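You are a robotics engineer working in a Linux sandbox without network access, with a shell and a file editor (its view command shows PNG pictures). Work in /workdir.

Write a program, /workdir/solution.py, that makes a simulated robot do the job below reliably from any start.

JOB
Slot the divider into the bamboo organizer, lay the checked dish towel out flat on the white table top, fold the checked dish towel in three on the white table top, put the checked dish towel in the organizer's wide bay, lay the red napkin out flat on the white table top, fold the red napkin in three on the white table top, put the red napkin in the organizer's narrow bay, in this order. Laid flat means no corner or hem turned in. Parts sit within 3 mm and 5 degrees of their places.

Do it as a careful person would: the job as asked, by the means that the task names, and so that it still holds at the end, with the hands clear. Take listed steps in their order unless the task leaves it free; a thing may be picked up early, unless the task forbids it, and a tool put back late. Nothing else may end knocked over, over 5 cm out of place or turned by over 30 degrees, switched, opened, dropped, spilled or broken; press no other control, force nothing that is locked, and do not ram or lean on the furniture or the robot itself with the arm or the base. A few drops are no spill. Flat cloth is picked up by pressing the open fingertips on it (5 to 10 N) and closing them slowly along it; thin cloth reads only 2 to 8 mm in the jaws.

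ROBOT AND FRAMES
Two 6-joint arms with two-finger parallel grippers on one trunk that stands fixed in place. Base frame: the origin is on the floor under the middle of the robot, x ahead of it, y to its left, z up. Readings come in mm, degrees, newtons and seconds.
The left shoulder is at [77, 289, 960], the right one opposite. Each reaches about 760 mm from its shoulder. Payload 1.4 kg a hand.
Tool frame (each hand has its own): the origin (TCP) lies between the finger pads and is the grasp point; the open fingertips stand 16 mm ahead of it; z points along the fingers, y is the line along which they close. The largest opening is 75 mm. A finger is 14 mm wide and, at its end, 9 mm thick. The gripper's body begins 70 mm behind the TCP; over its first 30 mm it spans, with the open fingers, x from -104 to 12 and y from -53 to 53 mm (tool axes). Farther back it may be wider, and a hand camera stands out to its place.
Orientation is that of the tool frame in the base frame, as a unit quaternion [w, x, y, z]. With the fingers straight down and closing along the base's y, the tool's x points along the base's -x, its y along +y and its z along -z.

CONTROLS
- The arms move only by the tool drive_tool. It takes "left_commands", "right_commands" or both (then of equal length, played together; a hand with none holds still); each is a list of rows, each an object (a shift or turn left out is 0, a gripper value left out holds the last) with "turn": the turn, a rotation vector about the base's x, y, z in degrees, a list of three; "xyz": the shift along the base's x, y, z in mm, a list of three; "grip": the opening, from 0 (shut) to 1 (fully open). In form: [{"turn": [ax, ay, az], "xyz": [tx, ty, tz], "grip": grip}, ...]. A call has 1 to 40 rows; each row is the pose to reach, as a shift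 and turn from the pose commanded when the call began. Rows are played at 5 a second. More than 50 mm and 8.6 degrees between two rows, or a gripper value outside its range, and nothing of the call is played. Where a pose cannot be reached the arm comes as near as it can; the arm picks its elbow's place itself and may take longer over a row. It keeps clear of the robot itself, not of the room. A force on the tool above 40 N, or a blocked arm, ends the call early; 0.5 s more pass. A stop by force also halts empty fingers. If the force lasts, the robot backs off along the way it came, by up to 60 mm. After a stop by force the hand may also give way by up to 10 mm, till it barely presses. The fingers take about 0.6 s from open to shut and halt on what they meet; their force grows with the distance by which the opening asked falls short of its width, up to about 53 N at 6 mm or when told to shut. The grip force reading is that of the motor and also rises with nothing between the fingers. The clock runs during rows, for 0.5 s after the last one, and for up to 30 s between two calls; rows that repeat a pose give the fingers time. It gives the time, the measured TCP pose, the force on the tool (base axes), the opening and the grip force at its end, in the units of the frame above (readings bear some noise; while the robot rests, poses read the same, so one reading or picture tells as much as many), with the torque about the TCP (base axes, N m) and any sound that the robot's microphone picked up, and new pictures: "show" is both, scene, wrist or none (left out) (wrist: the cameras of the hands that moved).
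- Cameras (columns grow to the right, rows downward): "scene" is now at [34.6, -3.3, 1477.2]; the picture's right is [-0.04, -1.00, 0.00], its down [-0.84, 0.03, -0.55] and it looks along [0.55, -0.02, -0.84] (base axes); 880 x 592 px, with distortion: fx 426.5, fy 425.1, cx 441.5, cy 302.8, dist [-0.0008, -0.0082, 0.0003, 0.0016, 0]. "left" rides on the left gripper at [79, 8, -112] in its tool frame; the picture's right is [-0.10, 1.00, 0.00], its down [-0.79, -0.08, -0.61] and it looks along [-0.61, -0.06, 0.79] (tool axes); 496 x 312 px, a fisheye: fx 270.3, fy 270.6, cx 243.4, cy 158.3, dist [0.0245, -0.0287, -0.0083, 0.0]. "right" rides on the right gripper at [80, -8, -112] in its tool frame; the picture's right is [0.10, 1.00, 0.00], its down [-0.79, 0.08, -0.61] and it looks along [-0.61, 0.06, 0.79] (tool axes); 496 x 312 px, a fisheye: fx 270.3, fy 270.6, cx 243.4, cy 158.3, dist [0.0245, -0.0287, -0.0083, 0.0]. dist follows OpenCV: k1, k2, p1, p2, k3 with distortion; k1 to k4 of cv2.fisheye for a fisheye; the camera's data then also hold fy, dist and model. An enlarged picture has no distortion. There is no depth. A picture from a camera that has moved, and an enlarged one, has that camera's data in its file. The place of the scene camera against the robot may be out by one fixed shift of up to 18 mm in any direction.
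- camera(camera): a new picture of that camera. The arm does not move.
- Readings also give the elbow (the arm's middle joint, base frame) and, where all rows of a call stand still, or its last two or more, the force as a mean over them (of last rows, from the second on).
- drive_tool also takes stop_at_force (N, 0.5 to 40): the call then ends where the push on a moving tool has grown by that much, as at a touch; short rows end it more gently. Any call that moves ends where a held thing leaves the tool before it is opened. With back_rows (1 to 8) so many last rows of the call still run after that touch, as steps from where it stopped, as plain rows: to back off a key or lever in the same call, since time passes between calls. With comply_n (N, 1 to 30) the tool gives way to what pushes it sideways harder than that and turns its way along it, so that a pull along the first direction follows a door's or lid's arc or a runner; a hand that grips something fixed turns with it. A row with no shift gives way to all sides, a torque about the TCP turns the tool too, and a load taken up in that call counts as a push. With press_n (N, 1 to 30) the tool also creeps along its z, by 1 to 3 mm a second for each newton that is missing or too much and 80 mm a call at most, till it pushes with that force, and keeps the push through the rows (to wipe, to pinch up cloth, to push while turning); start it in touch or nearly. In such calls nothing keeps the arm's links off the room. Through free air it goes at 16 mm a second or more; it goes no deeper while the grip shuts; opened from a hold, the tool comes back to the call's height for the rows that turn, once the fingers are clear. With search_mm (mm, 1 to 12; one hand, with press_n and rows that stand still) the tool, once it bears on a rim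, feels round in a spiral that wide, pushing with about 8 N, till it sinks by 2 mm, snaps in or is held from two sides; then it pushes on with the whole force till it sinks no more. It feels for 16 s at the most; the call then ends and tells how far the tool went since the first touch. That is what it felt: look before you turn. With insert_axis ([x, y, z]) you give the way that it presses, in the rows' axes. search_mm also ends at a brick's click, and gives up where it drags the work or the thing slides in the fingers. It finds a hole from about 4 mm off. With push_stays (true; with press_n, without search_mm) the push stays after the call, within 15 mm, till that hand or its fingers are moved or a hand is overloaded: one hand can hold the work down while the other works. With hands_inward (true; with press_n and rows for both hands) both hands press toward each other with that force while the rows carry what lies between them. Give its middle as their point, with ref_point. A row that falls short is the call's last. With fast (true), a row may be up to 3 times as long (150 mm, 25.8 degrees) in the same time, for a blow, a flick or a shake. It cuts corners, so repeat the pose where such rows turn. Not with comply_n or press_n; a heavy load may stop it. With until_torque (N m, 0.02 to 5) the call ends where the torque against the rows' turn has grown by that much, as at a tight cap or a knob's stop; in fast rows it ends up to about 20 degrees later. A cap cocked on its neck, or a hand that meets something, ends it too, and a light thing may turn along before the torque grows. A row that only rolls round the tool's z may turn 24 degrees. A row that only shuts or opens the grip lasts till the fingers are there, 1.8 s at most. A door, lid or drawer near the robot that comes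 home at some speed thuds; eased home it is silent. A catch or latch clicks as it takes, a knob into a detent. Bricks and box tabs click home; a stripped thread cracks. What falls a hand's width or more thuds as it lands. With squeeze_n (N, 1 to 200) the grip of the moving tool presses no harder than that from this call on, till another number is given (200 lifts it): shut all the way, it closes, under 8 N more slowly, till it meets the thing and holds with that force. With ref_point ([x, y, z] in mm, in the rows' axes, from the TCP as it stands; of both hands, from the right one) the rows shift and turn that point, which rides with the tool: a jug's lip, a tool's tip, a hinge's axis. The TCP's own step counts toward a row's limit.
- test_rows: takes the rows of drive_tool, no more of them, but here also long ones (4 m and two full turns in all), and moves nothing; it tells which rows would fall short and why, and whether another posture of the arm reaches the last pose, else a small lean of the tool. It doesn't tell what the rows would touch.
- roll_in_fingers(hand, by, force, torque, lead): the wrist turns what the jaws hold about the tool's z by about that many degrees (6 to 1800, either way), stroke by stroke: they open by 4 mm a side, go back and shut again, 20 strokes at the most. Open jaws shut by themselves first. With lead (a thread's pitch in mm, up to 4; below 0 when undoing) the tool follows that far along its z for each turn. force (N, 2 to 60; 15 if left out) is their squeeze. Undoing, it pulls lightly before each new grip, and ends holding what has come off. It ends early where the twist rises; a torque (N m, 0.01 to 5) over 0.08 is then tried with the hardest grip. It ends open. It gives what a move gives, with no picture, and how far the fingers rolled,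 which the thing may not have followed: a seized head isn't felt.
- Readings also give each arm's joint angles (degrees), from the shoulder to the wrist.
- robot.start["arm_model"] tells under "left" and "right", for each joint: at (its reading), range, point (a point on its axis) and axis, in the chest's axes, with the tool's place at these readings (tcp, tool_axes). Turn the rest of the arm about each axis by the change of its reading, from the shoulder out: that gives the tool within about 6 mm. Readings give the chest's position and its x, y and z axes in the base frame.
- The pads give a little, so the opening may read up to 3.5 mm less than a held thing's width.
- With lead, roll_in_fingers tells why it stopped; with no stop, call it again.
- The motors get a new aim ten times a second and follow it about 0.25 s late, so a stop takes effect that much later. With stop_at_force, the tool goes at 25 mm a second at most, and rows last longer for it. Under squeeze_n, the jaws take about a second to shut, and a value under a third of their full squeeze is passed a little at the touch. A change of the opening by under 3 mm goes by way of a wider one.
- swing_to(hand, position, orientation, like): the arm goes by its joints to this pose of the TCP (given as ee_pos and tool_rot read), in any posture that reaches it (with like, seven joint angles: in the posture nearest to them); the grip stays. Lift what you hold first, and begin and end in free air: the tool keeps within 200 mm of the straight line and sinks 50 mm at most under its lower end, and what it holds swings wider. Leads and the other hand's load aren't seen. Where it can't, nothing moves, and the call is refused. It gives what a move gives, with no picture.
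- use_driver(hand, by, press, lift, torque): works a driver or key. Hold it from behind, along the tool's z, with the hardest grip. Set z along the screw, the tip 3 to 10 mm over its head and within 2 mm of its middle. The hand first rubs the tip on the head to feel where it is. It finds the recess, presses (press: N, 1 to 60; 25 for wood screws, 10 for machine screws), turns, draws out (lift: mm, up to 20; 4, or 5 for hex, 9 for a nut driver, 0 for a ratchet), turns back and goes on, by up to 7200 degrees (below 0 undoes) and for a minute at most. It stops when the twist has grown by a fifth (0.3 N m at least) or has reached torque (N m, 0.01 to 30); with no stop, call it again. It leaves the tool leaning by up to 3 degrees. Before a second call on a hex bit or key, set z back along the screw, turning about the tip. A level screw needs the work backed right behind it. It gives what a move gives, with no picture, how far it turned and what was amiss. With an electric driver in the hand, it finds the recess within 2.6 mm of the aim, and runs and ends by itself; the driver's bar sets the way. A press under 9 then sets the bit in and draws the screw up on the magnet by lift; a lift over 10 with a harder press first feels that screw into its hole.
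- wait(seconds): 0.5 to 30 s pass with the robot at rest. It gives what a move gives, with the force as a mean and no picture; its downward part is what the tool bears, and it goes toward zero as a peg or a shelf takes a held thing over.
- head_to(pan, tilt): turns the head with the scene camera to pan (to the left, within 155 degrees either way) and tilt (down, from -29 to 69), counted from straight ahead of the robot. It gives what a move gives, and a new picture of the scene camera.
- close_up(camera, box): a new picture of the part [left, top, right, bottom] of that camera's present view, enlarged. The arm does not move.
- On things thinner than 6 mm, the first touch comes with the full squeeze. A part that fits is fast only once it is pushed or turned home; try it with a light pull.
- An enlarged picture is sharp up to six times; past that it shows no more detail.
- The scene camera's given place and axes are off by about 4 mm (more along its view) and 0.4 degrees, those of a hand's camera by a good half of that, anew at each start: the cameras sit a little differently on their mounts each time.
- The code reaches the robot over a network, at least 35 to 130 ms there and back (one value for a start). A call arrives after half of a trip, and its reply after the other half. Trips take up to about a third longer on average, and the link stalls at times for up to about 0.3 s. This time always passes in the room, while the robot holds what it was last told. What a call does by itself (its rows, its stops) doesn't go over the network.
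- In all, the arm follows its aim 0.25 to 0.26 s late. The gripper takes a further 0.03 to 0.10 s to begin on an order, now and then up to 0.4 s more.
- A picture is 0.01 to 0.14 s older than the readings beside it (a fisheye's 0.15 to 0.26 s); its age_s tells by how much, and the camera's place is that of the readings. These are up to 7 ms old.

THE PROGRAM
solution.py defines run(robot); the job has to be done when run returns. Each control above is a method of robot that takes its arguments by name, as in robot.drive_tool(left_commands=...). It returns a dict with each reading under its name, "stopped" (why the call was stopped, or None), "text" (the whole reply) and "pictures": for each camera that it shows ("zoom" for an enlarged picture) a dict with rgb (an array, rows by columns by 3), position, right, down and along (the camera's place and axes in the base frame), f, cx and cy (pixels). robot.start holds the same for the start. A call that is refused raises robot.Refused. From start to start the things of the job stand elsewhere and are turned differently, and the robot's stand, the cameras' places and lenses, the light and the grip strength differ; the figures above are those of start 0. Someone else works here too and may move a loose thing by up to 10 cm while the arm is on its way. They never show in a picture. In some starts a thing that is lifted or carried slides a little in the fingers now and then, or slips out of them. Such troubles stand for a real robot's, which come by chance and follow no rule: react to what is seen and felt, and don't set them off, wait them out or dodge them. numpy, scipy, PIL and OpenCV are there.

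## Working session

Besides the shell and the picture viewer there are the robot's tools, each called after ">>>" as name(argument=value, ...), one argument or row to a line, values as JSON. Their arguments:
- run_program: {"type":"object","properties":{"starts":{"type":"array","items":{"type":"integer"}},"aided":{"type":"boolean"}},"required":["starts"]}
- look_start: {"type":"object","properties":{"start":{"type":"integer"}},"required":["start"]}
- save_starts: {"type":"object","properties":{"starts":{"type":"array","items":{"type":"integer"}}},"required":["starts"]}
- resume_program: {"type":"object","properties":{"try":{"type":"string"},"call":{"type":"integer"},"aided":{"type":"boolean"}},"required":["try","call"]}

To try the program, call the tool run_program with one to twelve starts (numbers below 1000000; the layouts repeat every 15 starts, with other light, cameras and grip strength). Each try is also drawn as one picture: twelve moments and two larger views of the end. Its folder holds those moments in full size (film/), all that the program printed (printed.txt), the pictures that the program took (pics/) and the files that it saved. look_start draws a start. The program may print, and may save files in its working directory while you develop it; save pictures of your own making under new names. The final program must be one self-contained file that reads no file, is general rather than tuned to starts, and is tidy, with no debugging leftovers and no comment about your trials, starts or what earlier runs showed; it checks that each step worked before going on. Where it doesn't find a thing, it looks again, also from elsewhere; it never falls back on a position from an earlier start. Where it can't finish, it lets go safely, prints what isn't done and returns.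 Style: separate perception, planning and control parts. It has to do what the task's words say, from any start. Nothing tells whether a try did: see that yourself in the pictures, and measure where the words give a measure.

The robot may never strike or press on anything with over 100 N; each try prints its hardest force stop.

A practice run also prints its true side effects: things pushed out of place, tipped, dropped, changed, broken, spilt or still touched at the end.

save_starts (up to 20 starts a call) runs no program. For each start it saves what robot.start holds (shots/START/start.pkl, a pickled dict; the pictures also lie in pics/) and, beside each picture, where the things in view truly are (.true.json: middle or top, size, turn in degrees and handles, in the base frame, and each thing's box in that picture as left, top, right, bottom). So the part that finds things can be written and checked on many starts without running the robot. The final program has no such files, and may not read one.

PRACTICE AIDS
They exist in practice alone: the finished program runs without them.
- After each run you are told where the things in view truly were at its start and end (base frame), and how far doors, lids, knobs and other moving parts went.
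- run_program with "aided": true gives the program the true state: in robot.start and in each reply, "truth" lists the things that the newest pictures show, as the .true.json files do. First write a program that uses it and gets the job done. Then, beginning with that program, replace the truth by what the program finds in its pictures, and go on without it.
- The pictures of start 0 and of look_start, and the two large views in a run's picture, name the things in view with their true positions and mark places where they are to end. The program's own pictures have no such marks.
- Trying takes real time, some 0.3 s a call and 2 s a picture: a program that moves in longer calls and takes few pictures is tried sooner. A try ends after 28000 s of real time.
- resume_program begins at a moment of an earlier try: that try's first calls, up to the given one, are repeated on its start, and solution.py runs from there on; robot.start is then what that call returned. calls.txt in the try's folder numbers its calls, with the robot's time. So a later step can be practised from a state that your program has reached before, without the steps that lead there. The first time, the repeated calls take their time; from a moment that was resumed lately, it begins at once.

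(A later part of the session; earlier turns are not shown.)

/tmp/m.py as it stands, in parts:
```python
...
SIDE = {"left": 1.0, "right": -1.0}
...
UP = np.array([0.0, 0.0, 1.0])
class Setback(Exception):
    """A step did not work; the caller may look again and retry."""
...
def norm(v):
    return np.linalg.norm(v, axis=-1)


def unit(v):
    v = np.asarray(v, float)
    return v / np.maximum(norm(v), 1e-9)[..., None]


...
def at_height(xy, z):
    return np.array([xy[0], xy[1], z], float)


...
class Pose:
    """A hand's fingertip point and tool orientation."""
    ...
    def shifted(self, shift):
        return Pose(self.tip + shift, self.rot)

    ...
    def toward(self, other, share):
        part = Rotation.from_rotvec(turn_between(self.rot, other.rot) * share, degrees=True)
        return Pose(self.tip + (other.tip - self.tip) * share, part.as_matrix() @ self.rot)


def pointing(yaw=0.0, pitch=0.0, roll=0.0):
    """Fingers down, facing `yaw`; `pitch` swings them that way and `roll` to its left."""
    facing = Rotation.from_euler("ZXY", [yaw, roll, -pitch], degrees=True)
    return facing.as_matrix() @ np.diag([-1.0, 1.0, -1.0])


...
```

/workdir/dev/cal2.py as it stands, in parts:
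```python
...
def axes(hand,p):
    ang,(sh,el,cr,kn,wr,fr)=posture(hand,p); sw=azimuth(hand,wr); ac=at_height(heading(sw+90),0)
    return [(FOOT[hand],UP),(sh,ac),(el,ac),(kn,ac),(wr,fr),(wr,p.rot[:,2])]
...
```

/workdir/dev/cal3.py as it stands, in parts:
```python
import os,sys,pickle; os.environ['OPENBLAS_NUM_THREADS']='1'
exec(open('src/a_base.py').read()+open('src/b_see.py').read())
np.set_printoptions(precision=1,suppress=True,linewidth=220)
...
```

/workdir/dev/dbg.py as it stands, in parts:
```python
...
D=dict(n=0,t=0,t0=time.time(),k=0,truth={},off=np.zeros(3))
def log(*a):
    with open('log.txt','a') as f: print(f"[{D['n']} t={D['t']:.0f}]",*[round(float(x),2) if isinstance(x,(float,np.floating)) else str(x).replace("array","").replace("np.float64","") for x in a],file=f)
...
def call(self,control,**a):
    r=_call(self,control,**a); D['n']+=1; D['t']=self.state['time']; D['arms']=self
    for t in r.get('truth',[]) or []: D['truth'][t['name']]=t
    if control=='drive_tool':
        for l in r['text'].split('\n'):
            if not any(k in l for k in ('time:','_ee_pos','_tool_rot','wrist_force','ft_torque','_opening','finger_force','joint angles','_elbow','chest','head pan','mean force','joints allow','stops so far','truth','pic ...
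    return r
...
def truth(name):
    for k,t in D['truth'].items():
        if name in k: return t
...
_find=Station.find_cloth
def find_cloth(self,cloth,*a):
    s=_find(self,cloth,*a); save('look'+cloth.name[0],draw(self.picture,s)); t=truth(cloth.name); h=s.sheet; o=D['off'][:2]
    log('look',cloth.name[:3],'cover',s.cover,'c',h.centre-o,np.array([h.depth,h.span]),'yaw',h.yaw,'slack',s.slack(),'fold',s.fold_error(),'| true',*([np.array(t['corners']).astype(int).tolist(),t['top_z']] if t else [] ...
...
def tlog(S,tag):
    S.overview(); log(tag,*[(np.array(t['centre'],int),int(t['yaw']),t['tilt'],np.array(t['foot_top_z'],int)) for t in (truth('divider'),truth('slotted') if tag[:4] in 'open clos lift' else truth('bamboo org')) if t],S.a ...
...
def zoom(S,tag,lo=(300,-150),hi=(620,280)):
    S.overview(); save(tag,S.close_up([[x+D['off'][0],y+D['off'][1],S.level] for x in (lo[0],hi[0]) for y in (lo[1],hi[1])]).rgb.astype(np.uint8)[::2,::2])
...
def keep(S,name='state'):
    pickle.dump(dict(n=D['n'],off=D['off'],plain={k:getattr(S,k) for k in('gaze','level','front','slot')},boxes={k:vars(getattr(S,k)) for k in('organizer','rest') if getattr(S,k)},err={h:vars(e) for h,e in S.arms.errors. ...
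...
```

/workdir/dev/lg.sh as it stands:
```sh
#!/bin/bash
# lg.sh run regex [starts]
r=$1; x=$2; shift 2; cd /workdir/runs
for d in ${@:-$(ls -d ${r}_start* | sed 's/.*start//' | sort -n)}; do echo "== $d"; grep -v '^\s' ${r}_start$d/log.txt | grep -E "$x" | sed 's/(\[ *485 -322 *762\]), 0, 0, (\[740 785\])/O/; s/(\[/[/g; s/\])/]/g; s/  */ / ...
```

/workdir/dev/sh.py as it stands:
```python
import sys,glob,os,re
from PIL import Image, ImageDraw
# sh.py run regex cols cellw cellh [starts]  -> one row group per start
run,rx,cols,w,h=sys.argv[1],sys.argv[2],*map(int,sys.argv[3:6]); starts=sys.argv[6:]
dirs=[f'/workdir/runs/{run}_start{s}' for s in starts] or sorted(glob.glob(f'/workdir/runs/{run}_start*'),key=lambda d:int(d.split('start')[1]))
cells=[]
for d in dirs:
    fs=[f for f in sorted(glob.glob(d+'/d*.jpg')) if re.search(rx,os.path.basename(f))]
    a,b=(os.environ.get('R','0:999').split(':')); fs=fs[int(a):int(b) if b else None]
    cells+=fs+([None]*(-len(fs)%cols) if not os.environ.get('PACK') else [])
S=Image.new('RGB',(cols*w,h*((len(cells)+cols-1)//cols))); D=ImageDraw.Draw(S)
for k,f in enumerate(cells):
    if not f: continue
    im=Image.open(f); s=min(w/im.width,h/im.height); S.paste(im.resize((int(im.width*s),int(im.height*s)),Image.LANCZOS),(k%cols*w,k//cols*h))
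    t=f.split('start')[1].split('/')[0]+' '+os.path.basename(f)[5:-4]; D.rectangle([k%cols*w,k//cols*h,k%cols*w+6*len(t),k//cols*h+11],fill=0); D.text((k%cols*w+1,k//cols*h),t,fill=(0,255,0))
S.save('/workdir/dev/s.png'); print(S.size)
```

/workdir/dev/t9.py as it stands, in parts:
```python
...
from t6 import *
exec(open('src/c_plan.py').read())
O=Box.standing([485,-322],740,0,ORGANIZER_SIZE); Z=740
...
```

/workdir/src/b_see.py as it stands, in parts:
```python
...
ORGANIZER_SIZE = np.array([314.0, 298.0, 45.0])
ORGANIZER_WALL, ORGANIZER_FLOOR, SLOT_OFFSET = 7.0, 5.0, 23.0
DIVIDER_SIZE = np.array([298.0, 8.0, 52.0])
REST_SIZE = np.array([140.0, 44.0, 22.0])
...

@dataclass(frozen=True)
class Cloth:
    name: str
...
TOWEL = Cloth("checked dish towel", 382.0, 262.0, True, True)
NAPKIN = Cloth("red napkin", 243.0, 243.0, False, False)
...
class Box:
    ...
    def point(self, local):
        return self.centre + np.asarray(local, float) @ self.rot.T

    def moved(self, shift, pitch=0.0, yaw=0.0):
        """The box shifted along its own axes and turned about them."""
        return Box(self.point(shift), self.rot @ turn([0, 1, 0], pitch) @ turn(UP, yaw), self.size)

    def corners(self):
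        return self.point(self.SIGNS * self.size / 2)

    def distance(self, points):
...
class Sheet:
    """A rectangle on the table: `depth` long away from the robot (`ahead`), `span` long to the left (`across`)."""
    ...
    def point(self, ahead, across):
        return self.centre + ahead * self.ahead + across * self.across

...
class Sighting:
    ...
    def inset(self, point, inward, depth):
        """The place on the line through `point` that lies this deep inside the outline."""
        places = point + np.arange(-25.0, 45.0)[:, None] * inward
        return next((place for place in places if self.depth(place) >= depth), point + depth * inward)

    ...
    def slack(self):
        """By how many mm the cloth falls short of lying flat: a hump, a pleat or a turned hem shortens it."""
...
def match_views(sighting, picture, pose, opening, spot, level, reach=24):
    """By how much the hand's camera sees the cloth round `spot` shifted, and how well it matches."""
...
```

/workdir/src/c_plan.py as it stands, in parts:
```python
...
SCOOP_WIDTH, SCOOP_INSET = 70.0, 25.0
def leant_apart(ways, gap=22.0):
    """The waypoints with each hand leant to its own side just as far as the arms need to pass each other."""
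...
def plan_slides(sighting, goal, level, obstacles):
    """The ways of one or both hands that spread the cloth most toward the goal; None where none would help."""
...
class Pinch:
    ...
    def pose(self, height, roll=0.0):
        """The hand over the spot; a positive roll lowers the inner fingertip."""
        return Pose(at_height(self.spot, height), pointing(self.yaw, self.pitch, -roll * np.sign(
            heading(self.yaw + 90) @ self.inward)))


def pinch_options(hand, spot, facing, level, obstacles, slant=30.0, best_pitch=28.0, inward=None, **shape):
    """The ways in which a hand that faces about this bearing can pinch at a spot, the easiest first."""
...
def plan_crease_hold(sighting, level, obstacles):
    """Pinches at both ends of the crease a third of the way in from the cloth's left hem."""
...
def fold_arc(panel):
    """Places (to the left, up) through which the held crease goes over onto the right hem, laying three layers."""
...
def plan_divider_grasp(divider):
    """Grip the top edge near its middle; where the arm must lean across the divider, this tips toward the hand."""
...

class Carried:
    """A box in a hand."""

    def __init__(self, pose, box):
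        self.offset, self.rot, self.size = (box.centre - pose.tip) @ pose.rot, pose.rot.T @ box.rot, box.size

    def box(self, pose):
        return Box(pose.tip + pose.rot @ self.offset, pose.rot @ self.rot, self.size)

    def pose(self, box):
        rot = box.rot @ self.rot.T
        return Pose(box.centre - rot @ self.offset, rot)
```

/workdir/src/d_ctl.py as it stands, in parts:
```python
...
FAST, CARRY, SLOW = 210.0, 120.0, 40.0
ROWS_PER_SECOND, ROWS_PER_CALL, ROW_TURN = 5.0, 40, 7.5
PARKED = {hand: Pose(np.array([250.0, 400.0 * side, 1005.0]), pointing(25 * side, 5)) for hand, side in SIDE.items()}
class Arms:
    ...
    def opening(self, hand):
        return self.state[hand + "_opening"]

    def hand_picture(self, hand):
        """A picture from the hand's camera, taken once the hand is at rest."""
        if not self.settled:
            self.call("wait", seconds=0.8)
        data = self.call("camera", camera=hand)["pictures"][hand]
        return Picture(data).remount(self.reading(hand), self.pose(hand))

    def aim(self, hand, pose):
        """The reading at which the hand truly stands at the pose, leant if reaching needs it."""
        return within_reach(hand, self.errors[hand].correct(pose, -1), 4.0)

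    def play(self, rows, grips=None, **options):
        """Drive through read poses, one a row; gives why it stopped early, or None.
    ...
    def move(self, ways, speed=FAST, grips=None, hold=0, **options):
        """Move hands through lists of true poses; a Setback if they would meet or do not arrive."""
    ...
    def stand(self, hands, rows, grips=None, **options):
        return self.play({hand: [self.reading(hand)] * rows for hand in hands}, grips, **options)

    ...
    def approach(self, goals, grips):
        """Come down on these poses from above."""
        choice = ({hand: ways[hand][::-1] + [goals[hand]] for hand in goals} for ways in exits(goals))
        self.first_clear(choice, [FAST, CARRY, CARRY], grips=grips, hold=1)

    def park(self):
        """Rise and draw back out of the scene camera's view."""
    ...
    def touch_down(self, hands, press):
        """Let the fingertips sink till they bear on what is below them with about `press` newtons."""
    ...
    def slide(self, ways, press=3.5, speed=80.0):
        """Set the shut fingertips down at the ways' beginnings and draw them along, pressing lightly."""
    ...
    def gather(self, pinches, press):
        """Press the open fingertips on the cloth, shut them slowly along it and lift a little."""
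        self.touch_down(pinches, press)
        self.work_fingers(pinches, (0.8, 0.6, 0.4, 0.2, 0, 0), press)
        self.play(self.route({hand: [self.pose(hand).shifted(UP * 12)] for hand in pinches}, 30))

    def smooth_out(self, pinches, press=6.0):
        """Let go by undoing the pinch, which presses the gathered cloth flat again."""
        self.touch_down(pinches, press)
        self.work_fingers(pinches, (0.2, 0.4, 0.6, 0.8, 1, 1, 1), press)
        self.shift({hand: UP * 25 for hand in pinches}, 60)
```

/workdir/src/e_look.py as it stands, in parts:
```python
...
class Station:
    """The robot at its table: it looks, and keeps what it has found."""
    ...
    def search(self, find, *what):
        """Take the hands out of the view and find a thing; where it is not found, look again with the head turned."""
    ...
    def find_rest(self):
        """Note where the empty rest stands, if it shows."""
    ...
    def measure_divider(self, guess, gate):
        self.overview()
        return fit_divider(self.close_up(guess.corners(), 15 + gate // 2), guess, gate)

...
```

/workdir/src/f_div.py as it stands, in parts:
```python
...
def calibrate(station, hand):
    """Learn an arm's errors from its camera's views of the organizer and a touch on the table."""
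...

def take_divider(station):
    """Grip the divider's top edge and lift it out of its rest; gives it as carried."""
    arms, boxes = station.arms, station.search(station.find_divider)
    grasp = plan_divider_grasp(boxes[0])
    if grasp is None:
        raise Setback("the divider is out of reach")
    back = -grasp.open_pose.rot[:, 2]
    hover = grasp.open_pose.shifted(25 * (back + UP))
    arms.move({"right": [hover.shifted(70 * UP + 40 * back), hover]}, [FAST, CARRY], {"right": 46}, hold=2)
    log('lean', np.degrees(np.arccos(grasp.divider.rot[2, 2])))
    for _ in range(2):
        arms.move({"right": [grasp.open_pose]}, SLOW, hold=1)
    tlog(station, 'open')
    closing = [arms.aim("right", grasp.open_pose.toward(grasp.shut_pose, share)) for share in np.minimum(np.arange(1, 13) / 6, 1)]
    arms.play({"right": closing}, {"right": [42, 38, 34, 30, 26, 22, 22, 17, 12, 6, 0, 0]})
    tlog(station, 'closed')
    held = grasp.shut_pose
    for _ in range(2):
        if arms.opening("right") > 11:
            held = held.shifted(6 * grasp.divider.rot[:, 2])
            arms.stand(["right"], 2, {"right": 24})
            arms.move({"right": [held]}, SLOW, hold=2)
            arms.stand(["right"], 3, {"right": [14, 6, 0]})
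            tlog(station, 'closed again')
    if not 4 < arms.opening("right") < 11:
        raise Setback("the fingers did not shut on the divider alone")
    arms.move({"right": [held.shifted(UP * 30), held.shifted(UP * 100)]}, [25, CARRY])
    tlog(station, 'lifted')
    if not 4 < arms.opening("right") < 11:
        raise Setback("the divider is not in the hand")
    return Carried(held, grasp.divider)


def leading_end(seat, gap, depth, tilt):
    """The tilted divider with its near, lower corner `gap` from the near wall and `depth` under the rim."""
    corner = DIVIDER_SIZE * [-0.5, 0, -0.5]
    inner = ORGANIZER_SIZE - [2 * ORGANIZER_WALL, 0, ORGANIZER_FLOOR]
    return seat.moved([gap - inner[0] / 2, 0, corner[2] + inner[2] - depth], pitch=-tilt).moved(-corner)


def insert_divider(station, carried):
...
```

```bash
cd /workdir; W=120 dev/lg.sh 032 'fit|over|led|lowered|pressed|again|SETB|rest' | sed 's/, -*1[78][09], /, /; s/meas.*true/ /' | cut -c1-110
```

```text
== 13
[42 t=68] divider fit [ 7. 0.7 -0. ] 329.46   [491.0, -344.0, 826.0] -179.0 [79
[45 t=71] over [11.2 0.1 54. ] ([ 495, -344, 825], 3, [791, 858]) ([ 485, -322, 762], 0, 0, [740, 785]) [ 3.5 
[47 t=74] led [-1.9 0.6 41.7] ([ 482, -344, 813], 5, [775, 850]) ([ 485, -322, 762], 0, 0, [740, 785]) [ 3.8 0
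[49 t=76] lowered [-1.1 0.1 7.9] ([ 483, -344, 780], 1, [754, 807]) ([ 484, -322, 762], 0, 0, [740, 785]) [ 0.
[52 t=79] pressed 6 [-1.6 0.4 -2. ] ([ 483, -344, 771], 1, [745, 797]) ([ 484, -322, 762], 0, 0, [740, 785]) [
[59 t=85] rest ([678.3, -2.2, 751. ], (-63.67011227488451)) [677.0, -3.0, 751.0], -64.0)
== 101
[43 t=71] divider fit [ 6.2 -2.4 0. ] 324.33   [491.0, -345.0, 825.0] 180.0 [79
[46 t=74] over [12.3 0.8 53.7] ([ 496, -346, 825], 3, [791, 858]) ([ 485, -322, 762], 0, 0, [740, 785]) [-1.2 
[48 t=77] led [-2.3 0.3 40.9] ([ 483, -345, 812], 4, [776, 847]) ([ 485, -322, 762], 0, 0, [740, 785]) [ 2.2 -
[50 t=80] lowered [-1.6 1.4 7.8] ([ 484, -345, 779], 0, [753, 806]) ([ 485, -322, 762], 0, 0, [740, 785]) [-1.
[52 t=82] pressed 6 [-1.5 1.3 -1.3] ([ 484, -345, 771], 0, [745, 797]) ([ 485, -322, 762], 0, 0, [740, 785]) [
[59 t=88] rest ([703.2, -63. , 751. ], (-89.18106299876229)) [704.0, -64.0, 751.0], -90.0)
== 202
[35 t=64] closed again ([682, 5, 779], -116, 33, [754, 803]) ([693, 0, 759], -116, 24, [740, 778]) [3.2 1.2 1.
[48 t=83] divider fit [ 6.7 -0.2 -0.1] 290.5   [492.0, -344.0, 824.0] -180.0 [7
[51 t=85] over [11.1 -0.8 53.9] ([ 495, -345, 824], 3, [791, 857]) ([ 485, -322, 762], 0, 0, [740, 785]) [ 2.4
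[53 t=88] led [-1.7 -1.6 44.5] ([ 482, -345, 816], 4, [779, 852]) ([ 485, -322, 762], 0, 0, [740, 785]) [ 2.9 
[55 t=91] lowered [-1. -0.8 9.2] ([ 483, -345, 782], 0, [755, 808]) ([ 484, -322, 762], 0, 0, [740, 785]) [-1.
[58 t=94] pressed 6 [-0.9 -0.8 -2.8] ([ 483, -345, 771], 0, [745, 797]) ([ 483, -322, 762], 0, 0, [740, 785]) 
[65 t=101] rest None [697.0, -2.0, 751.0], -117.0)
== 404
[43 t=69] divider fit [ 2.5 0.9 -0.1] 446.73   [488.0, -344.0, 823.0] -179.0 [7
[46 t=72] over [11.8 -0.7 52.5] ([ 495, -345, 823], 3, [790, 856]) ([ 485, -322, 762], 0, 0, [740, 785]) [ 2.7
[48 t=75] led [-0.6 -0.3 40.6] ([ 482, -344, 812], 4, [775, 848]) ([ 484, -322, 762], 0, 0, [740, 785]) [ 3.7 
[50 t=78] lowered [ 0.6 -1. 7.4] ([ 483, -345, 780], 0, [753, 807]) ([ 484, -322, 762], 0, 0, [740, 785]) [ 0.
[52 t=79] pressed 6 [ 0.3 -1.2 -2.3] ([ 483, -345, 771], 0, [745, 797]) ([ 484, -322, 762], 0, 0, [740, 785]) 
[59 t=85] rest ([656.5, -44. , 751. ], (-88.96511311260251)) [656.0, -45.0, 751.0], -89.0)
== 606
[42 t=66] divider fit [-4.1 1.1 -0.1] 403.22   [481.0, -343.0, 823.0] -180.0 [79
[45 t=68] over [11.6 -0.7 53.4] ([ 496, -344, 824], 3, [791, 856]) ([ 485, -322, 762], 0, 0, [740, 785]) [-1.4
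[47 t=72] led [ 0. 0. 40.1] ([ 483, -343, 810], 3, [777, 843]) ([ 485, -322, 762], 0, 0, [740, 785]) [ 3.6 -0.
[49 t=74] lowered [ 1.2 -0. 9.5] ([ 484, -344, 780], 1, [751, 810]) ([ 484, -322, 762], 0, 0, [740, 785]) [ 0.
[51 t=76] pressed 6 [ 0.8 -0.3 -2.3] ([ 483, -344, 771], 1, [745, 797]) ([ 484, -322, 762], 0, 0, [740, 785]) 
[58 t=82] rest ([609.6, 19.1, 751. ], (-90.93679812662894)) [609.0, 18.0, 751.0], -91.0)
== 808
[43 t=69] divider fit [ 4.6 2.6 -0.1] 248.57   [490.0, -343.0, 826.0] -179.0 [7
[46 t=72] over [10.3 -0.8 53. ] ([ 494, -345, 824], 3, [790, 857]) ([ 485, -322, 762], 0, 0, [740, 785]) [ 2.2
[48 t=75] led [-1.8 0.9 44.2] ([ 482, -344, 816], 5, [778, 854]) ([ 485, -322, 762], 0, 0, [740, 785]) [ 4.7 -
[50 t=78] lowered [-0.4 0.7 9. ] ([ 483, -345, 781], 1, [755, 808]) ([ 484, -322, 762], 0, 0, [740, 785]) [-0.
[53 t=81] pressed 6 [-0.8 0.5 -2.1] ([ 483, -345, 771], 1, [745, 797]) ([ 484, -322, 762], 0, 0, [740, 785]) [
[60 t=87] rest ([677.5, -5.7, 751. ], (-62.952805911940416)) [675.0, -4.0, 751.0], -63.0)
== 1010
[43 t=65] divider fit [-1.4 3.1 -0.1] 250.47   [491.0, -345.0, 823.0] -180.0 [
[46 t=68] over [10.4 0.9 51.6] ([ 501, -345, 822], 3, [789, 856]) ([ 485, -322, 762], 0, 0, [740, 785]) [-0.5 
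[48 t=71] led [-7. 1.6 37.5] ([ 484, -345, 808], 3, [775, 840]) ([ 485, -322, 762], 0, 0, [740, 785]) [ 2.1 -0
[50 t=74] lowered [-5.1 1.4 7.8] ([ 486, -345, 779], 0, [753, 805]) ([ 485, -322, 762], 0, 0, [740, 785]) [ 0.
[52 t=76] pressed 6 [-4.9 1.7 -1.6] ([ 486, -345, 771], 0, [745, 797]) ([ 485, -322, 762], 0, 0, [740, 785]) [
[59 t=82] rest ([638.7, 28.1, 751. ], (-71.92861563224574)) [634.0, 29.0, 751.0], -71.0)
== 1111
[43 t=69] divider fit [ 5.9 -0.5 -0.1] 457.81   [490.0, -345.0, 824.0] 180.0 [79
[46 t=71] over [10.6 -0.7 54.3] ([ 494, -345, 825], 3, [790, 860]) ([ 485, -322, 762], 0, 0, [740, 785]) [ 2.4
[48 t=74] led [-0.6 -1.3 43.2] ([ 482, -345, 814], 4, [777, 851]) ([ 485, -322, 762], 0, 0, [740, 785]) [ 2.9 
[50 t=77] lowered [-0.1 0.4 10. ] ([ 483, -345, 782], 1, [756, 809]) ([ 484, -322, 762], 0, 0, [740, 785]) [0.
[52 t=78] pressed 6 [-0.4 0.5 -1.8] ([ 483, -345, 771], 1, [745, 797]) ([ 484, -322, 762], 0, 0, [740, 785]) [
[59 t=85] rest ([659.1, 43.7, 751. ], (88.71523793985686)) [660.0, 43.0, 751.0], -92.0)
```

```bash
cd /workdir; cat dev/x8.py dev/x9.py dev/x10.py dev/x11.py | cut -c1-260
```

```text
@guarded
def run(robot):
    A=Arms(robot); A.park(SIDE,0); rng=np.random.default_rng(START); out=[]
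    for n in range(260):
        h=['left','right'][n%2]; o=A.reading(h)
        while True:
            p=Pose(np.array([rng.uniform(270,370),-SIDE[h]*rng.uniform(-220,240),740+rng.choice([5,30,90,180,280])]),pointing(rng.uniform(-60,60)-SIDE[h]*20,rng.uniform(10,50),rng.uniform(-10,10)))
            if joint_room(h,p)>4: break
        mid=Pose(np.array([420,p.tip[1]*0.5+SIDE[h]*100,900.]),p.rot)
        rows=[{"xyz":(q.tcp-o.tcp).tolist(),"turn":turn_between(o.rot,q.rot).tolist()} for q in (p,)]
        try: r=robot.test_rows(**{h+'_commands':rows})['text']
        except robot.Refused as e: r='REF '+str(e)
        out.append((h,p.tip,p.rot,r))
    pickle.dump(out,open('probe.pkl','wb'))
@guarded
def run(robot):
    V=variant(); S=restore(robot,f"/workdir/runs/{V['st']}/state.pkl"); A=S.arms; A.call('wait',seconds=0.5); keep(S)
    seen=S.find_cloth(TOWEL); sh=Sheet(seen.line); log('sheet',sh.centre-S.off,sh.yaw,sh.depth,sh.span)
    if V.get('Z'):
        ridge(S,seen,sh,64,[(10,15),(30,25),(10,75),(-50,100),(-100,95),(-150,60),(-180,25),(-190,16)],V); seen=S.find_cloth(TOWEL)
    else:
        ridge(S,seen,sh,64,[(-10,40),(-50,95),(-100,118),(-85,95),(-10,30),(10,12)],V); seen=S.find_cloth(TOWEL); sh=Sheet(seen.line); log('sheet',sh.centre-S.off,sh.yaw,sh.depth,sh.span)
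        ridge(S,seen,sh,-sh.span/2+122,[(15,40),(55,90),(100,110),(88,90),(25,35),(5,15)],V); seen=S.find_cloth(TOWEL)
    stow2(S,seen,V)
def big(S,tag,c,r=100):
    S.overview(); save(tag,S.close_up([[c[0]+a,c[1]+b,S.level+20] for a in (-r,r) for b in (-r,r)],0).rgb.astype(np.uint8))
def dump_towel(S):
    A=S.arms; P=lambda x,y,z,yaw=30,p=10: Pose(np.array([x+S.off[0],y+S.off[1],S.level+z]),pointing(yaw,p))
    A.move({'right':[P(470,50,130),P(470,50,8)]},[FAST,CARRY],grips={'right':75}); A.stand(['right'],2,{'right':0})
    A.move({'right':[P(450,0,330),P(450,-290,330,0),P(480,-290,70,0)]}); A.stand(['right'],2,{'right':75}); A.park(['right'],S.level+150)
NV=[('c2','scoop',400,0),('c2','cross',400,0),('c2','scoop',200,0),('c2','scoop',40,0),('c2','scoop',400,1),('c2','cross',400,1),('c2','cross',40,0),('mid','scoop',320,0),('c1','scoop',40,0),('c0','scoop',400,0),('c2','scoop',400,2),('c1','scoop',380,0)]
@guarded
def run(robot):
    S=setup(robot); A=S.arms; dump_towel(S); seen=S.find_cloth(NAPKIN); which,k,H,mode=NV[START%12]; log(NV[START%12]); h='left'
    tgt=dict(c2=(567,294),c1=(420,289),c0=(412,398),mid=(490,283))[which]+S.off
    c=min(seen.corners,key=lambda c:norm(c.point-tgt)); p,out=c.point,c.outward
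    if which=='mid': p,out=seen.line[np.argmin(norm(seen.line-tgt))],heading(-90)
    if which=='c0': p,out=tgt,heading(135)
    o=[]
    for sk in ((-15,0,15) if k=='scoop' else (75,90,105)): o+=pinch_options(h,p-out*(15 if k=='scoop' else 28),heading(bearing(-out)+sk),S.level,[],24,0,width=46 if k=='scoop' else 50)
    g=min(o,key=lambda g:g.cost); an=k=='scoop'; log(g)
    grasp2(S,seen,{h:g},{h:dict(an=1*an,roll=-1*an)}); p=A.pose(h).tip
    go=-90 if which=='mid' or (which=='c1' and H<100) else -45; yaw=wrap(g.yaw+go-bearing(out))
    if abs(wrap(yaw+30))>120: yaw=wrap(yaw+180)
    P=lambda x,y,z: Pose(np.array([x+S.off[0],y+S.off[1],S.level+z]),pointing(yaw,10))
    if H<100: W=[Pose(p+[0,0,H-12],A.pose(h).rot)]+([P(450,100,H),P(400,-30,15)] if which=='c1' else [P(400,230,H),P(545,-45,15)])
    else:
        x0,y0=(440,200) if which=='mid' else (275,170) if mode==1 else (335,170)
        A.move({h:[Pose(p+[-20,0,140],A.pose(h).rot),P(400,260,H),P(x0,y0,H)]},150,hold=3)
        if mode==2:
            r=A.reading(h); A.play({h:[r.shifted([0,0,d]) for d in (-40,30,-40,30,-40,0,0,0,0)]},fast=True)
        save('hang',S.overview().rgb.astype(np.uint8)[60:400,100:610])
        W=[P(440,-60,15)] if which=='mid' else [P(x0,y0,H*0.5),P(400,110,60),P(545,-45,15)] if mode==1 else [P(545,-45,15)]
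    A.move({h:W},100); unpinch(S,{h:50},inward={h:-heading(go)},an={h:1*an}); A.park(SIDE,S.level+120); S.find_cloth(NAPKIN); keep(S)
def dump_towel(S):
    A=S.arms; P=lambda x,y,z,yaw=30,p=10: Pose(np.array([x+S.off[0],y+S.off[1],S.level+z]),pointing(yaw,p))
    A.move({'right':[P(450,50,130),P(450,50,6)]},[FAST,CARRY],grips={'right':75}); A.touch_down(['right'],7); A.stand(['right'],3,{'right':0},press_n=7)
    A.move({'right':[P(450,0,330),P(450,-290,330,0),P(480,-290,70,0)]}); A.stand(['right'],2,{'right':75}); A.park(['right'],S.level+150)
def slide(S,h,a,b,V):
    A=S.arms; w=V['w']; P=lambda p,z: within_reach(h,Pose(at_height(p,S.level+z),pointing(azimuth(h,p),V['pitch'])),12)
    A.move({h:[P(a,100),P(a,20),P(a,6)]},[FAST,CARRY,SLOW],grips={h:w}); A.touch_down([h],V['F']); dz=A.pose(h).tip[2]-S.level
    n=int(norm(b-a)/40)+1; rows=A.route({h:[P(a+(b-a)*k/n,dz) for k in range(1,n+1)]},V['v'])
    st=A.play(rows,press_n=V['F'],insert_axis=[0,0,-1]); log('slide',h,a.round(),b.round(),'dz',dz,A.pose(h).tip[2]-S.level,'err',A.pose(h).tip[:2]-b,'F',A.force(h),st)
    A.shift({h:UP*20},60); A.park([h],S.level+120)
def spread(S,cloth,yc,V,n):
    home=np.array([308+cloth.width/2,yc])+S.off; half=np.array([cloth.width,cloth.length])/2
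    for _ in range(n):
        seen=S.find_cloth(cloth); best=-1e9,None; mid=seen.line.mean(0)
        for c in seen.corners:
            sg=np.sign(unit(c.point-mid)+0.5*c.outward); goal=home+sg*half; a=c.point-c.outward*20; b=goal-unit(sg)*20
            hs=[h for h in SIDE if max(norm(p-FOOT[h][:2]) for p in (a,b))<615]
            if not hs: continue
            h=min(hs,key=lambda h:norm(a-FOOT[h][:2])); gain=min(norm(b-a),120)*(1 if (b-a)@unit(c.point-mid)>0 else 0.2)-25*c.flaw
            if gain>best[0]: best=gain,(h,a,b)
        if best[1] is None: break
        slide(S,*best[1],V)
    S.find_cloth(cloth)
@guarded
def run(robot):
    S=setup(robot); V=[dict(w=0,F=5,v=50,pitch=10),dict(w=0,F=8,v=50,pitch=25),dict(w=20,F=7,v=50,pitch=25),dict(w=0,F=3,v=80,pitch=25)][START%4]; log(V)
    spread(S,TOWEL,55,V,5); dump_towel(S); spread(S,NAPKIN,100,V,3)
```

```bash
cd /workdir; python3 - <<'E'
s=open('src/f_div.py').read()
i=s.index('def take_divider')
s=s[:i]+'''def take_divider(station):
    """Grip the divider's top edge and lift it out of its rest; gives it as carried."""
    arms = station.arms
    divider, station.rest = station.search(station.find_divider)
    grasp = plan_divider_grasp(divider)
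    if grasp is None:
        raise Setback("the divider is out of reach")
    back = -grasp.open_pose.rot[:, 2]
    hover = grasp.open_pose.shifted(25 * (back + UP))
    arms.move({"right": [hover.shifted(70 * UP + 40 * back), hover]}, [FAST, CARRY], {"right": 46}, hold=2)
    for _ in range(2):
        arms.move({"right": [grasp.open_pose]}, SLOW, hold=1)
    closing = [arms.aim("right", grasp.open_pose.toward(grasp.shut_pose, share)) for share in np.minimum(np.arange(1, 13) / 6, 1)]
    arms.play({"right": closing}, {"right": [42, 38, 34, 30, 26, 22, 22, 17, 12, 6, 0, 0]})
    held = grasp.shut_pose
    for _ in range(2):
        if arms.opening("right") > 11:
            held = held.shifted(6 * grasp.divider.rot[:, 2])
            arms.stand(["right"], 2, {"right": 24})
            arms.move({"right": [held]}, SLOW, hold=2)
            arms.stand(["right"], 3, {"right": [14, 6, 0]})
    if not 4 < arms.opening("right") < 11:
        raise Setback("the fingers did not shut on the divider alone")
    arms.move({"right": [held.shifted(UP * 30), held.shifted(UP * 100)]}, [25, CARRY])
    if not 4 < arms.opening("right") < 11:
        raise Setback("the divider is not in the hand")
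    return Carried(held, grasp.divider)


def bring(arms, carried, boxes, speed, hold=0):
    arms.move({"right": [carried.pose(box) for box in boxes]}, speed, hold=hold)


def true_up(station, carried):
    """Level the carried divider on the organizer's floor, then look how it sits in the hand over the slot."""
    arms, seat = station.arms, station.seat()
    slantwise = seat.moved([0, -station.slot * SLOT_OFFSET, 0], yaw=40)
    bring(arms, carried, [slantwise.moved(UP * height) for height in (110, 12)], CARRY, hold=1)
    arms.touch_down(["right"], 6)
    touching = arms.pose("right").shifted(UP * PRESS_GIVE)
    carried = Carried(touching, slantwise.moved(slantwise.offset(carried.box(touching)) * [1, 1, 0]))
    bring(arms, carried, [slantwise.moved(UP * (RIM + 25))], CARRY)
    bring(arms, carried, [seat.moved(UP * (RIM + height)) for height in (20, 12)], [CARRY, SLOW], hold=2)
    arms.call("wait", seconds=0.5)
    expected = carried.box(arms.pose("right"))
    seen, agreeing = station.measure_divider(expected, 20)
    if agreeing < 100:
        raise Setback("the divider is not seen in the hand")
    return Carried(arms.pose("right"), expected.moved(expected.offset(seen) * [1, 0.3, 0] + [1.5, 0, 0]))


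def ease_in(station, carried):
    """Lead the divider's near end into the slot, then let the far end follow; tells whether it reached the floor."""
    arms, seat = station.arms, station.seat()
    for _ in range(2):
        bring(arms, carried, [leading_end(seat, 13, -6.5)], SLOW, hold=1)
    bring(arms, carried, [leading_end(seat, 1, 5.5), leading_end(seat, -5, 8)], 15, hold=2)
    ahead = seat.offset(carried.box(arms.pose("right")))[0]
    bring(arms, carried, [seat.moved([ahead + 0.5, 0, RIM - 12], pitch=-1), seat.moved([ahead + 1, 0, 8])], 20)
    for press in (6, 11, 16):
        arms.touch_down(["right"], press)
        offset = seat.offset(carried.box(arms.pose("right")))
        if offset[2] < 0.5:
            return abs(offset[1]) < 4.5
    return False


def slot_divider(station):
    """Take the divider from its rest and seat it in the organizer's slot."""
    arms, carried = station.arms, take_divider(station)
    for _ in range(4):
        carried = true_up(station, carried)
        if ease_in(station, carried):
            break
        arms.shift({"right": UP * (RIM + 30)}, 25)
    else:
        raise Setback("the divider does not go into the slot")
    arms.stand(["right"], 2, {"right": 30})
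    arms.shift({"right": UP * 50}, 80)
    station.search(station.find_organizer)
    station.find_rest()
'''
open('src/f_div.py','w').write(s)

s=open('src/b_see.py').read()
s=s.replace('''    def corners(self):
        return self.point(self.SIGNS * self.size / 2)
''','''    def offset(self, other):
        """Where another box's middle lies along this box's axes."""
        return (other.centre - self.centre) @ self.rot

    def corners(self):
        return self.point(self.SIGNS * self.size / 2)
''')
s=s.replace('''DIVIDER_SIZE = np''','''RIM = ORGANIZER_SIZE[2] - ORGANIZER_FLOOR
DIVIDER_SIZE = np''')
open('src/b_see.py','w').write(s)

s=open('src/c_plan.py').read()
s=s.replace('''class Carried:''','''def leading_end(seat, gap, depth, tilt=3.0):
    """The tilted divider with its near, lower corner `gap` from the near wall and `depth` under the rim."""
    corner = DIVIDER_SIZE * [-0.5, 0, -0.5]
    return seat.moved([gap + ORGANIZER_WALL - ORGANIZER_SIZE[0] / 2, 0, corner[2] + RIM - depth], pitch=-tilt).moved(-corner)


class Carried:''')
s=s.replace('''@dataclass
class Slide:''','''def home_sheet(cloth, organizer, rest, front):
    """Where a cloth is to lie flat: beside the organizer, between the table's front edge and the divider's rest."""
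    near = np.clip(rest.corners()[:, 0].min() - 18 - cloth.width, front + 8, front + 25)
    middle = organizer.corners()[:, 1].max() + 41 + TOWEL.length / 2 + (TOWEL.length - cloth.length) / 4
    return Sheet(np.array([near + cloth.width / 2, middle]), 0.0, cloth.width, cloth.length)


@dataclass
class Slide:''')
s=s.replace('''@dataclass
class DividerGrasp:''','''def plan_scoop(sighting, level, obstacles, front):
    """A pinch of the right hand that takes all layers at the folded strip's near end."""
    sheet = sighting.sheet
    spot = sighting.inset(sheet.point(-sheet.depth / 2, 0), sheet.ahead, 0) + SCOOP_INSET * sheet.ahead
    spot[0] = max(spot[0], front + 2 + SCOOP_WIDTH / 2)
    options = pinch_options("right", spot, sheet.yaw + 90, level, obstacles, 0, 18, sheet.ahead, width=SCOOP_WIDTH, scoop=True)
    return options[0] if options else None


def stowing_ways(start, sheet, bay, level):
    """Lift the strip by its near end, turn it round in front of the bay, and draw it in over the near wall."""
    hanging = sheet.depth - 45

    def over_bay(ahead, height):
        return Pose(at_height(bay.point(ahead, 0), level + height), pointing(bay.yaw - 90))

    rising = [Pose(start.tip + at_height(ahead * sheet.ahead - aside * sheet.across, height), pointing(sheet.yaw + 90, 10))
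              for ahead, aside, height in ((40, 0, 0.45 * hanging), (140, 30, hanging + 85))]
    front = over_bay(-bay.depth / 2 - 40, hanging + 85)
    turning = [rising[-1].toward(front, 0.5), front, over_bay(-bay.depth / 2 - 40, 0.6 * hanging + 45)]
    turning[0] = Pose(turning[0].tip + [25, 0, 0], pointing(bay.yaw))
    end = sheet.depth / 2 - 60
    return rising, turning, [over_bay(-85, 80), over_bay(end - 6, 22), over_bay(end, 14)]


@dataclass
class DividerGrasp:''')
open('src/c_plan.py','w').write(s)

s=open('src/d_ctl.py').read()
s=s.replace('''ROWS_PER_SECOND, ROWS''','''PRESS_GIVE = 1.8
ROWS_PER_SECOND, ROWS''')
open('src/d_ctl.py','w').write(s)

s=open('src/e_look.py').read()
s=s.replace('''    def find_cloth(self''','''    def home(self, cloth):
        return home_sheet(cloth, self.organizer, self.rest, self.front)

    def find_cloth(self''')
open('src/e_look.py','w').write(s)
E
cat > src/g_cloth.py <<'E'


# ---------------------------------------------------------------------------------------------
# The job: flattening, folding and stowing a cloth
# ---------------------------------------------------------------------------------------------

def pinch_up(station, sighting, pinches, thickness=0.0, least=0.45):
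    """Pinch the cloth with each hand; a hand that holds less than `least` lets go and tries again."""
    arms, level = station.arms, station.level + thickness / 2
    for hand in pinches:
        arms.errors[hand].trim[:] = 0
    arms.approach({hand: pinch.pose(level + 22) for hand, pinch in pinches.items()},
                  {hand: pinch.width for hand, pinch in pinches.items()})
    for hand, pinch in pinches.items():
        shift, likeness = match_views(sighting, arms.hand_picture(hand), arms.pose(hand), arms.opening(hand),
                                      pinch.spot, station.level + thickness + 1)
        log('match', hand, shift, likeness)
        if likeness > 0.6:
            arms.errors[hand].trim[:2] = -shift
    for roll, press in ((0, 7), (-1.5, 9), (1.5, 9), (0, 12)):
        arms.move({hand: [pinch.pose(level + height, roll - pinch.scoop) for height in (10, 4)]
                   for hand, pinch in pinches.items()}, [60, SLOW])
        arms.gather(pinches, press + thickness / 4)
        log('pinched', {hand: arms.opening(hand) for hand in pinches})
        pinches = {hand: pinch for hand, pinch in pinches.items() if arms.opening(hand) < least}
        if not pinches:
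            return
        arms.smooth_out(pinches)
    raise Setback(f"the fingers do not get hold of the {sighting.cloth.name}")


def flatten(station, cloth):
    """Draw the corners out till the cloth lies flat in its place; gives it as last seen."""
    for attempt in range(12):
        sighting, home = station.search(station.find_cloth, cloth), station.home(cloth)
        if sighting.slack() < 4 + attempt / 3 and norm(sighting.sheet.corners() - home.corners()).max() < 25:
            return sighting
        ways = plan_slides(sighting, home, station.level, station.obstacles)
        if ways is None:
            raise Setback(f"the {cloth.name} is out of reach")
        log('slide', {hand: (way[0].tip[:2] - D['off'][:2], way[-1].tip[:2] - D['off'][:2]) for hand, way in ways.items()})
        station.arms.slide(ways)
    raise Setback(f"the {cloth.name} does not lie flat")


def fold_in_three(station, sighting):
    """Lift the flat cloth by the crease after its left third and lay that on the right hem."""
    arms, sheet = station.arms, sighting.sheet
    pinches = plan_crease_hold(sighting, station.level, station.obstacles)
    if pinches is None:
        raise Setback(f"the hands cannot reach both ends of the {sighting.cloth.name}'s crease")
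    pinch_up(station, sighting, pinches)
    middle = np.mean([pinch.spot for pinch in pinches.values()], axis=0)

    def through(places):
        return leant_apart({hand: [pinch.pose(station.level + up).shifted(
            at_height(left * sheet.across + 2 * unit(pinch.spot - middle), 0)) for left, up in places]
            for hand, pinch in pinches.items()})

    arc = fold_arc(sheet.span / 3)
    arms.move(through(arc[:3]), 90, hold=3)
    arms.move(through(arc[3:]), 90)
    arms.stand(SIDE, 2, {hand: 20 for hand in SIDE})
    arms.move(through(arc[-1] + np.array([(-30, 0), (-34, 35)])), 60)


def stow(station, sighting):
    """Take the folded strip by its near end and lay it into its bay."""
    arms, bay = station.arms, station.bay(sighting.cloth)
    pinch = plan_scoop(sighting, station.level, station.obstacles, station.front)
    if pinch is None:
        raise Setback(f"the folded {sighting.cloth.name} is out of reach")
    pinch_up(station, sighting, {"right": pinch}, thickness=8, least=4.5)
    rising, turning, laying = stowing_ways(arms.pose("right"), sighting.sheet, bay, station.level)
    arms.move({"right": rising}, 100, hold=2)
    zoom(station, 'hang', (300, -300), (700, 200))
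    arms.move({"right": turning}, 100, hold=3)
    zoom(station, 'over', (300, -480), (700, -150))
    arms.move({"right": laying}, 80)
    arms.smooth_out({"right": replace(pinch, inward=-bay.ahead, width=52)})
    arms.shift({"right": UP * 40}, 60)
E
cat > dev/y2.py <<'E'
@guarded
def run(robot):
    S=Station(robot); A=S.arms; S.search(S.survey); calibrate(S,'right'); slot_divider(S); tlog(S,'slotted'); calibrate(S,'left'); keep(S,'s0')
    for cloth in (TOWEL,NAPKIN):
        seen=flatten(S,cloth); keep(S,'flat'+cloth.name[0]); fold_in_three(S,seen); seen=S.search(S.find_cloth,cloth,6); keep(S,'fold'+cloth.name[0])
        stow(S,seen); A.park(); zoom(S,'done',(320,-480),(680,-160)); log(truth(cloth.name)); keep(S,'in'+cloth.name[0])
E
dev/mk.sh dbg.py y2.py
```

```text
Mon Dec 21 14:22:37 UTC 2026
```

>>> run_program(
  starts=[0,1,2,3],
  aided=true,
)

```text
start 0: the program ran to its end; ended at 295 s after 174 calls; force stops 0; side effects: none; picture: runs/033_start0/film.png
truly, at the start (base frame, mm): bamboo divider middle [633.0, 25.0, 772.0], turned -69.0 degrees; checked dish towel middle [470.0, 50.0, 759.0]; white table top top [635.0, -22.0, 740.0], turned 90.0 degrees; organizer's wide bay top [485.0, -260.0, 744.0], turned 0.0 degrees; red napkin middle [466.0, 354.0, 762.0]; organizer's narrow bay top [485.0, -406.0, 744.0], turned 0.0 degrees; bamboo organizer middle [485.0, -322.0, 762.0], turned 0.0 degrees; slotted rest middle [633.0, 25.0, 751.0], turned -69.0 degrees
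truly, at the end (base frame, mm): bamboo divider middle [484.0, -344.0, 771.0], turned 180.0 degrees; checked dish towel middle [433.0, 69.0, 741.0]; white table top top [635.0, -22.0, 740.0], turned 90.0 degrees; organizer's wide bay top [484.0, -260.0, 744.0], turned 0.0 degrees; red napkin middle [466.0, 354.0, 762.0]; bamboo organizer middle [484.0, -322.0, 762.0], turned 0.0 degrees; slotted rest middle [625.0, 22.0, 751.0], turned -69.0 degrees
EXC

start 1: the program ran to its end; ended at 281 s after 172 calls; force stops 0; side effects: none; picture: runs/033_start1/film.png
truly, at the start (base frame, mm): bamboo divider middle [677.0, 41.0, 772.0], turned -92.0 degrees; checked dish towel middle [470.0, 49.0, 759.0]; white table top top [635.0, -22.0, 740.0], turned 90.0 degrees; organizer's wide bay top [485.0, -261.0, 744.0], turned 0.0 degrees; red napkin middle [466.0, 353.0, 762.0]; organizer's narrow bay top [485.0, -407.0, 744.0], turned 0.0 degrees; bamboo organizer middle [485.0, -322.0, 762.0], turned 0.0 degrees
truly, at the end (base frame, mm): bamboo divider middle [485.0, -345.0, 771.0], turned 180.0 degrees; checked dish towel middle [450.0, 64.0, 741.0]; white table top top [635.0, -22.0, 740.0], turned 90.0 degrees; organizer's wide bay top [484.0, -260.0, 744.0], turned 0.0 degrees; red napkin middle [466.0, 353.0, 762.0]; bamboo organizer middle [484.0, -322.0, 762.0], turned 0.0 degrees; slotted rest middle [663.0, 42.0, 751.0], turned -92.0 degrees
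EXC

start 2: the program ran to its end; ended at 279 s after 172 calls; force stops 0; side effects: none; picture: runs/033_start2/film.png
truly, at the start (base frame, mm): bamboo divider middle [674.0, 7.0, 772.0], turned -107.0 degrees; checked dish towel middle [470.0, 49.0, 759.0]; white table top top [635.0, -22.0, 740.0], turned 90.0 degrees; organizer's wide bay top [485.0, -261.0, 744.0], turned 0.0 degrees; red napkin middle [466.0, 353.0, 762.0]; organizer's narrow bay top [485.0, -407.0, 744.0], turned 0.0 degrees; bamboo organizer middle [485.0, -322.0, 762.0], turned 0.0 degrees; slotted rest middle [674.0, 7.0, 751.0], turned -107.0 degrees
truly, at the end (base frame, mm): bamboo divider middle [485.0, -345.0, 771.0], turned 180.0 degrees; checked dish towel middle [445.0, 67.0, 742.0]; white table top top [635.0, -22.0, 740.0], turned 90.0 degrees; organizer's wide bay top [485.0, -260.0, 744.0], turned 0.0 degrees; red napkin middle [466.0, 353.0, 762.0]; bamboo organizer middle [484.0, -322.0, 762.0], turned 0.0 degrees; slotted rest middle [666.0, 12.0, 751.0], turned -109.0 degrees
EXC

start 3: the program ran to its end; ended at 54 s after 31 calls; force stops 0; side effects: none; picture: runs/033_start3/film.png
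truly, at the start (base frame, mm): bamboo divider middle [653.0, 1.0, 772.0], turned -86.0 degrees; checked dish towel middle [470.0, 49.0, 759.0]; white table top top [635.0, -22.0, 740.0], turned 90.0 degrees; organizer's wide bay top [485.0, -261.0, 744.0], turned 0.0 degrees; red napkin middle [466.0, 353.0, 762.0]; organizer's narrow bay top [485.0, -407.0, 744.0], turned 0.0 degrees; bamboo organizer middle [485.0, -322.0, 762.0], turned 0.0 degrees; slotted rest middle [653.0, 1.0, 751.0], turned -86.0 degrees
truly, at the end (base frame, mm): bamboo divider middle [673.0, -19.0, 765.0], turned -109.0 degrees; checked dish towel middle [470.0, 49.0, 759.0]; white table top top [635.0, -22.0, 740.0], turned 90.0 degrees; organizer's wide bay top [485.0, -261.0, 744.0], turned 0.0 degrees; red napkin middle [466.0, 353.0, 762.0]; organizer's narrow bay top [485.0, -407.0, 744.0], turned 0.0 degrees; slotted rest middle [647.0, 1.0, 751.0], turned -85.0 degrees; bamboo organizer middle [485.0, -322.0, 762.0], turned 0.0 degrees
EXC
```

```bash
cd /workdir; tail -22 runs/033_start3/log.txt | cut -c1-200; W=230 dev/lg.sh 033 'look|slide|SETB' 0; PACK=1 python3 dev/sh.py 033 look 7 260 190 0 1 2
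```

```text
[4 t=3] survey [-0.2 10.   7.4] -1 293.69
[22 t=28] cal right [ 0.7  0.1 -1.9  5.  -1.3 -2.  10.1 11.6  0.1 -1.5  2.9  0. ]
[31 t=54] SETBACK the divider is not in the hand
[31 t=54] Traceback (most recent call last):
  File "solution.py", line 1559, in run
    try: f(robot)
         ~^^^^^^^
  File "solution.py", line 1576, in run
    S=Station(robot); A=S.arms; S.search(S.survey); calibrate(S,'right'); slot_divider(S); tlog(S,'slotted'); calibrate(S,'left'); keep(S,'s0')
                                                                          ~~~~~~~~~~~~^^^
  File "solution.py", line 1399, in slot_divider
    arms, carried = station.arms, take_divider(station)
                                  ~~~~~~~~~~~~^^^^^^^^^
  File "solution.py", line 1355, in take_divider
    raise Setback("the divider is not in the hand")
<run_path>.Setback: the divider is not in the hand

[31 t=54] end real 68.79
== 0
[73 t=113] look che cover 0.29 c [477.2 38.8] [127.1 190.7] yaw 18.57 slack inf fold 138.91 | true [[371, 108, 741], [403, -45, 741], [545, -16, 748], [517, 165, 743]] 799.0
[73 t=113] slide {'left': ([395.5, 110.3], [316.8, 236.8]), 'right': ([422.3, -30.6], [ 316.8, -118.4])}
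[81 t=129] look che cover 0.74 c [420.1 42.9] [197.2 302.1] yaw 9.42 slack inf fold 172.78 | true [[299, 235, 741], [308, -123, 741], [571, -86, 741], [495, 218, 744]] 780.0
[81 t=129] slide {'left': ([473.7, 208.7], [551.9, 236.8]), 'right': ([550.5, -70.9], [ 551.9, -118.4])}
[89 t=145] look che cover 0.98 c [440.3 63.1] [259.5 376.7] yaw 0.52 slack 19.6 fold 247.37 | true [[311, 238, 746], [308, -126, 741], [572, -130, 741], [571, 250, 746]] 759.0
[89 t=145] slide {'left': ([330.3, 224.9], [316.8, 236.8]), 'right': ([ 325.8, -107.6], [ 316.8, -118.4])}
[98 t=161] look che cover 0.99 c [437.1 62. ] [262.3 376.1] yaw 1.02 slack 16.82 fold 246.72 | true [[306, 239, 744], [305, -128, 741], [571, -129, 741], [567, 252, 745]] 758.0
[98 t=161] slide {'left': ([324.1, 224.5], [316.8, 236.8]), 'right': ([ 322.6, -110.4], [ 316.8, -118.4])}
[107 t=177] look che cover 0.98 c [435.6 63.8] [262.2 375. ] yaw 0.83 slack 15.44 fold 245.66 | true [[305, 243, 742], [304, -125, 741], [569, -127, 741], [566, 253, 745]] 758.0
[107 t=177] slide {'left': ([322.1, 227.4], [316.8, 236.8]), 'right': ([ 321. , -107.9], [ 316.8, -118.4])}
[115 t=191] look che cover 0.99 c [434.9 62.9] [262.9 375.7] yaw 1.04 slack 16.44 fold 246.33 | true [[305, 241, 742], [303, -128, 741], [569, -127, 741], [565, 253, 745]] 758.0
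[115 t=191] slide {'left': ([321.9, 225. ], [316.8, 236.8]), 'right': ([ 320.9, -109.8], [ 316.8, -118.4])}
[124 t=206] look che cover 0.99 c [434.5 63.8] [262.8 375.2] yaw 0.72 slack 15.39 fold 245.82 | true [[305, 243, 742], [302, -125, 741], [568, -127, 741], [565, 253, 745]] 757.0
[124 t=206] slide {'left': ([321.5, 227.9], [316.8, 236.8]), 'right': ([ 319.9, -107.9], [ 316.8, -118.4])}
[133 t=221] look che cover 0.98 c [434. 65.1] [262.6 374.3] yaw 0.47 slack 15.38 fold 244.94 | true [[305, 245, 742], [301, -123, 741], [566, -126, 741], [565, 253, 746]] 757.0
[133 t=221] slide {'left': ([321. , 230.2], [316.8, 236.8]), 'right': ([ 318.9, -105.6], [ 316.8, -118.4])}
[141 t=235] look che cover 0.98 c [433.9 64.8] [262.8 374.6] yaw 0.55 slack 15.41 fold 245.31 | true [[305, 245, 741], [301, -124, 741], [566, -126, 741], [565, 253, 746]] 757.0
[141 t=235] slide {'left': ([320. , 229.3], [316.8, 236.8]), 'right': ([ 319. , -106.9], [ 316.8, -118.4])}
[150 t=250] look che cover 0.98 c [433.8 65.3] [262.9 374.1] yaw 0.39 slack 15.42 fold 244.81 | true [[305, 246, 742], [301, -123, 741], [566, -126, 741], [565, 253, 746]] 757.0
[150 t=250] slide {'left': ([322.9, 228.8], [316.8, 236.8]), 'right': ([ 318.5, -105.3], [ 316.8, -118.4])}
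[159 t=266] look che cover 0.98 c [432.6 67. ] [262.7 374.5] yaw 0.35 slack 15.53 fold 245.14 | true [[304, 248, 741], [300, -121, 741], [564, -125, 741], [564, 255, 745]] 758.0
[159 t=266] slide {'left': ([321.4, 231.2], [316.8, 236.8]), 'right': ([ 317.1, -103.5], [ 316.8, -118.4])}
[168 t=282] look che cover 0.98 c [432.8 66.6] [262.4 375.1] yaw 0.45 slack 15.63 fold 245.76 | true [[304, 247, 742], [301, -122, 741], [564, -125, 741], [564, 255, 745]] 758.0
[168 t=282] slide {'left': ([320.9, 230.6], [316.8, 236.8]), 'right': ([ 318.6, -104.6], [ 316.8, -118.4])}
[174 t=295] SETBACK the checked dish towel does not lie flat
(1820, 1140)
```

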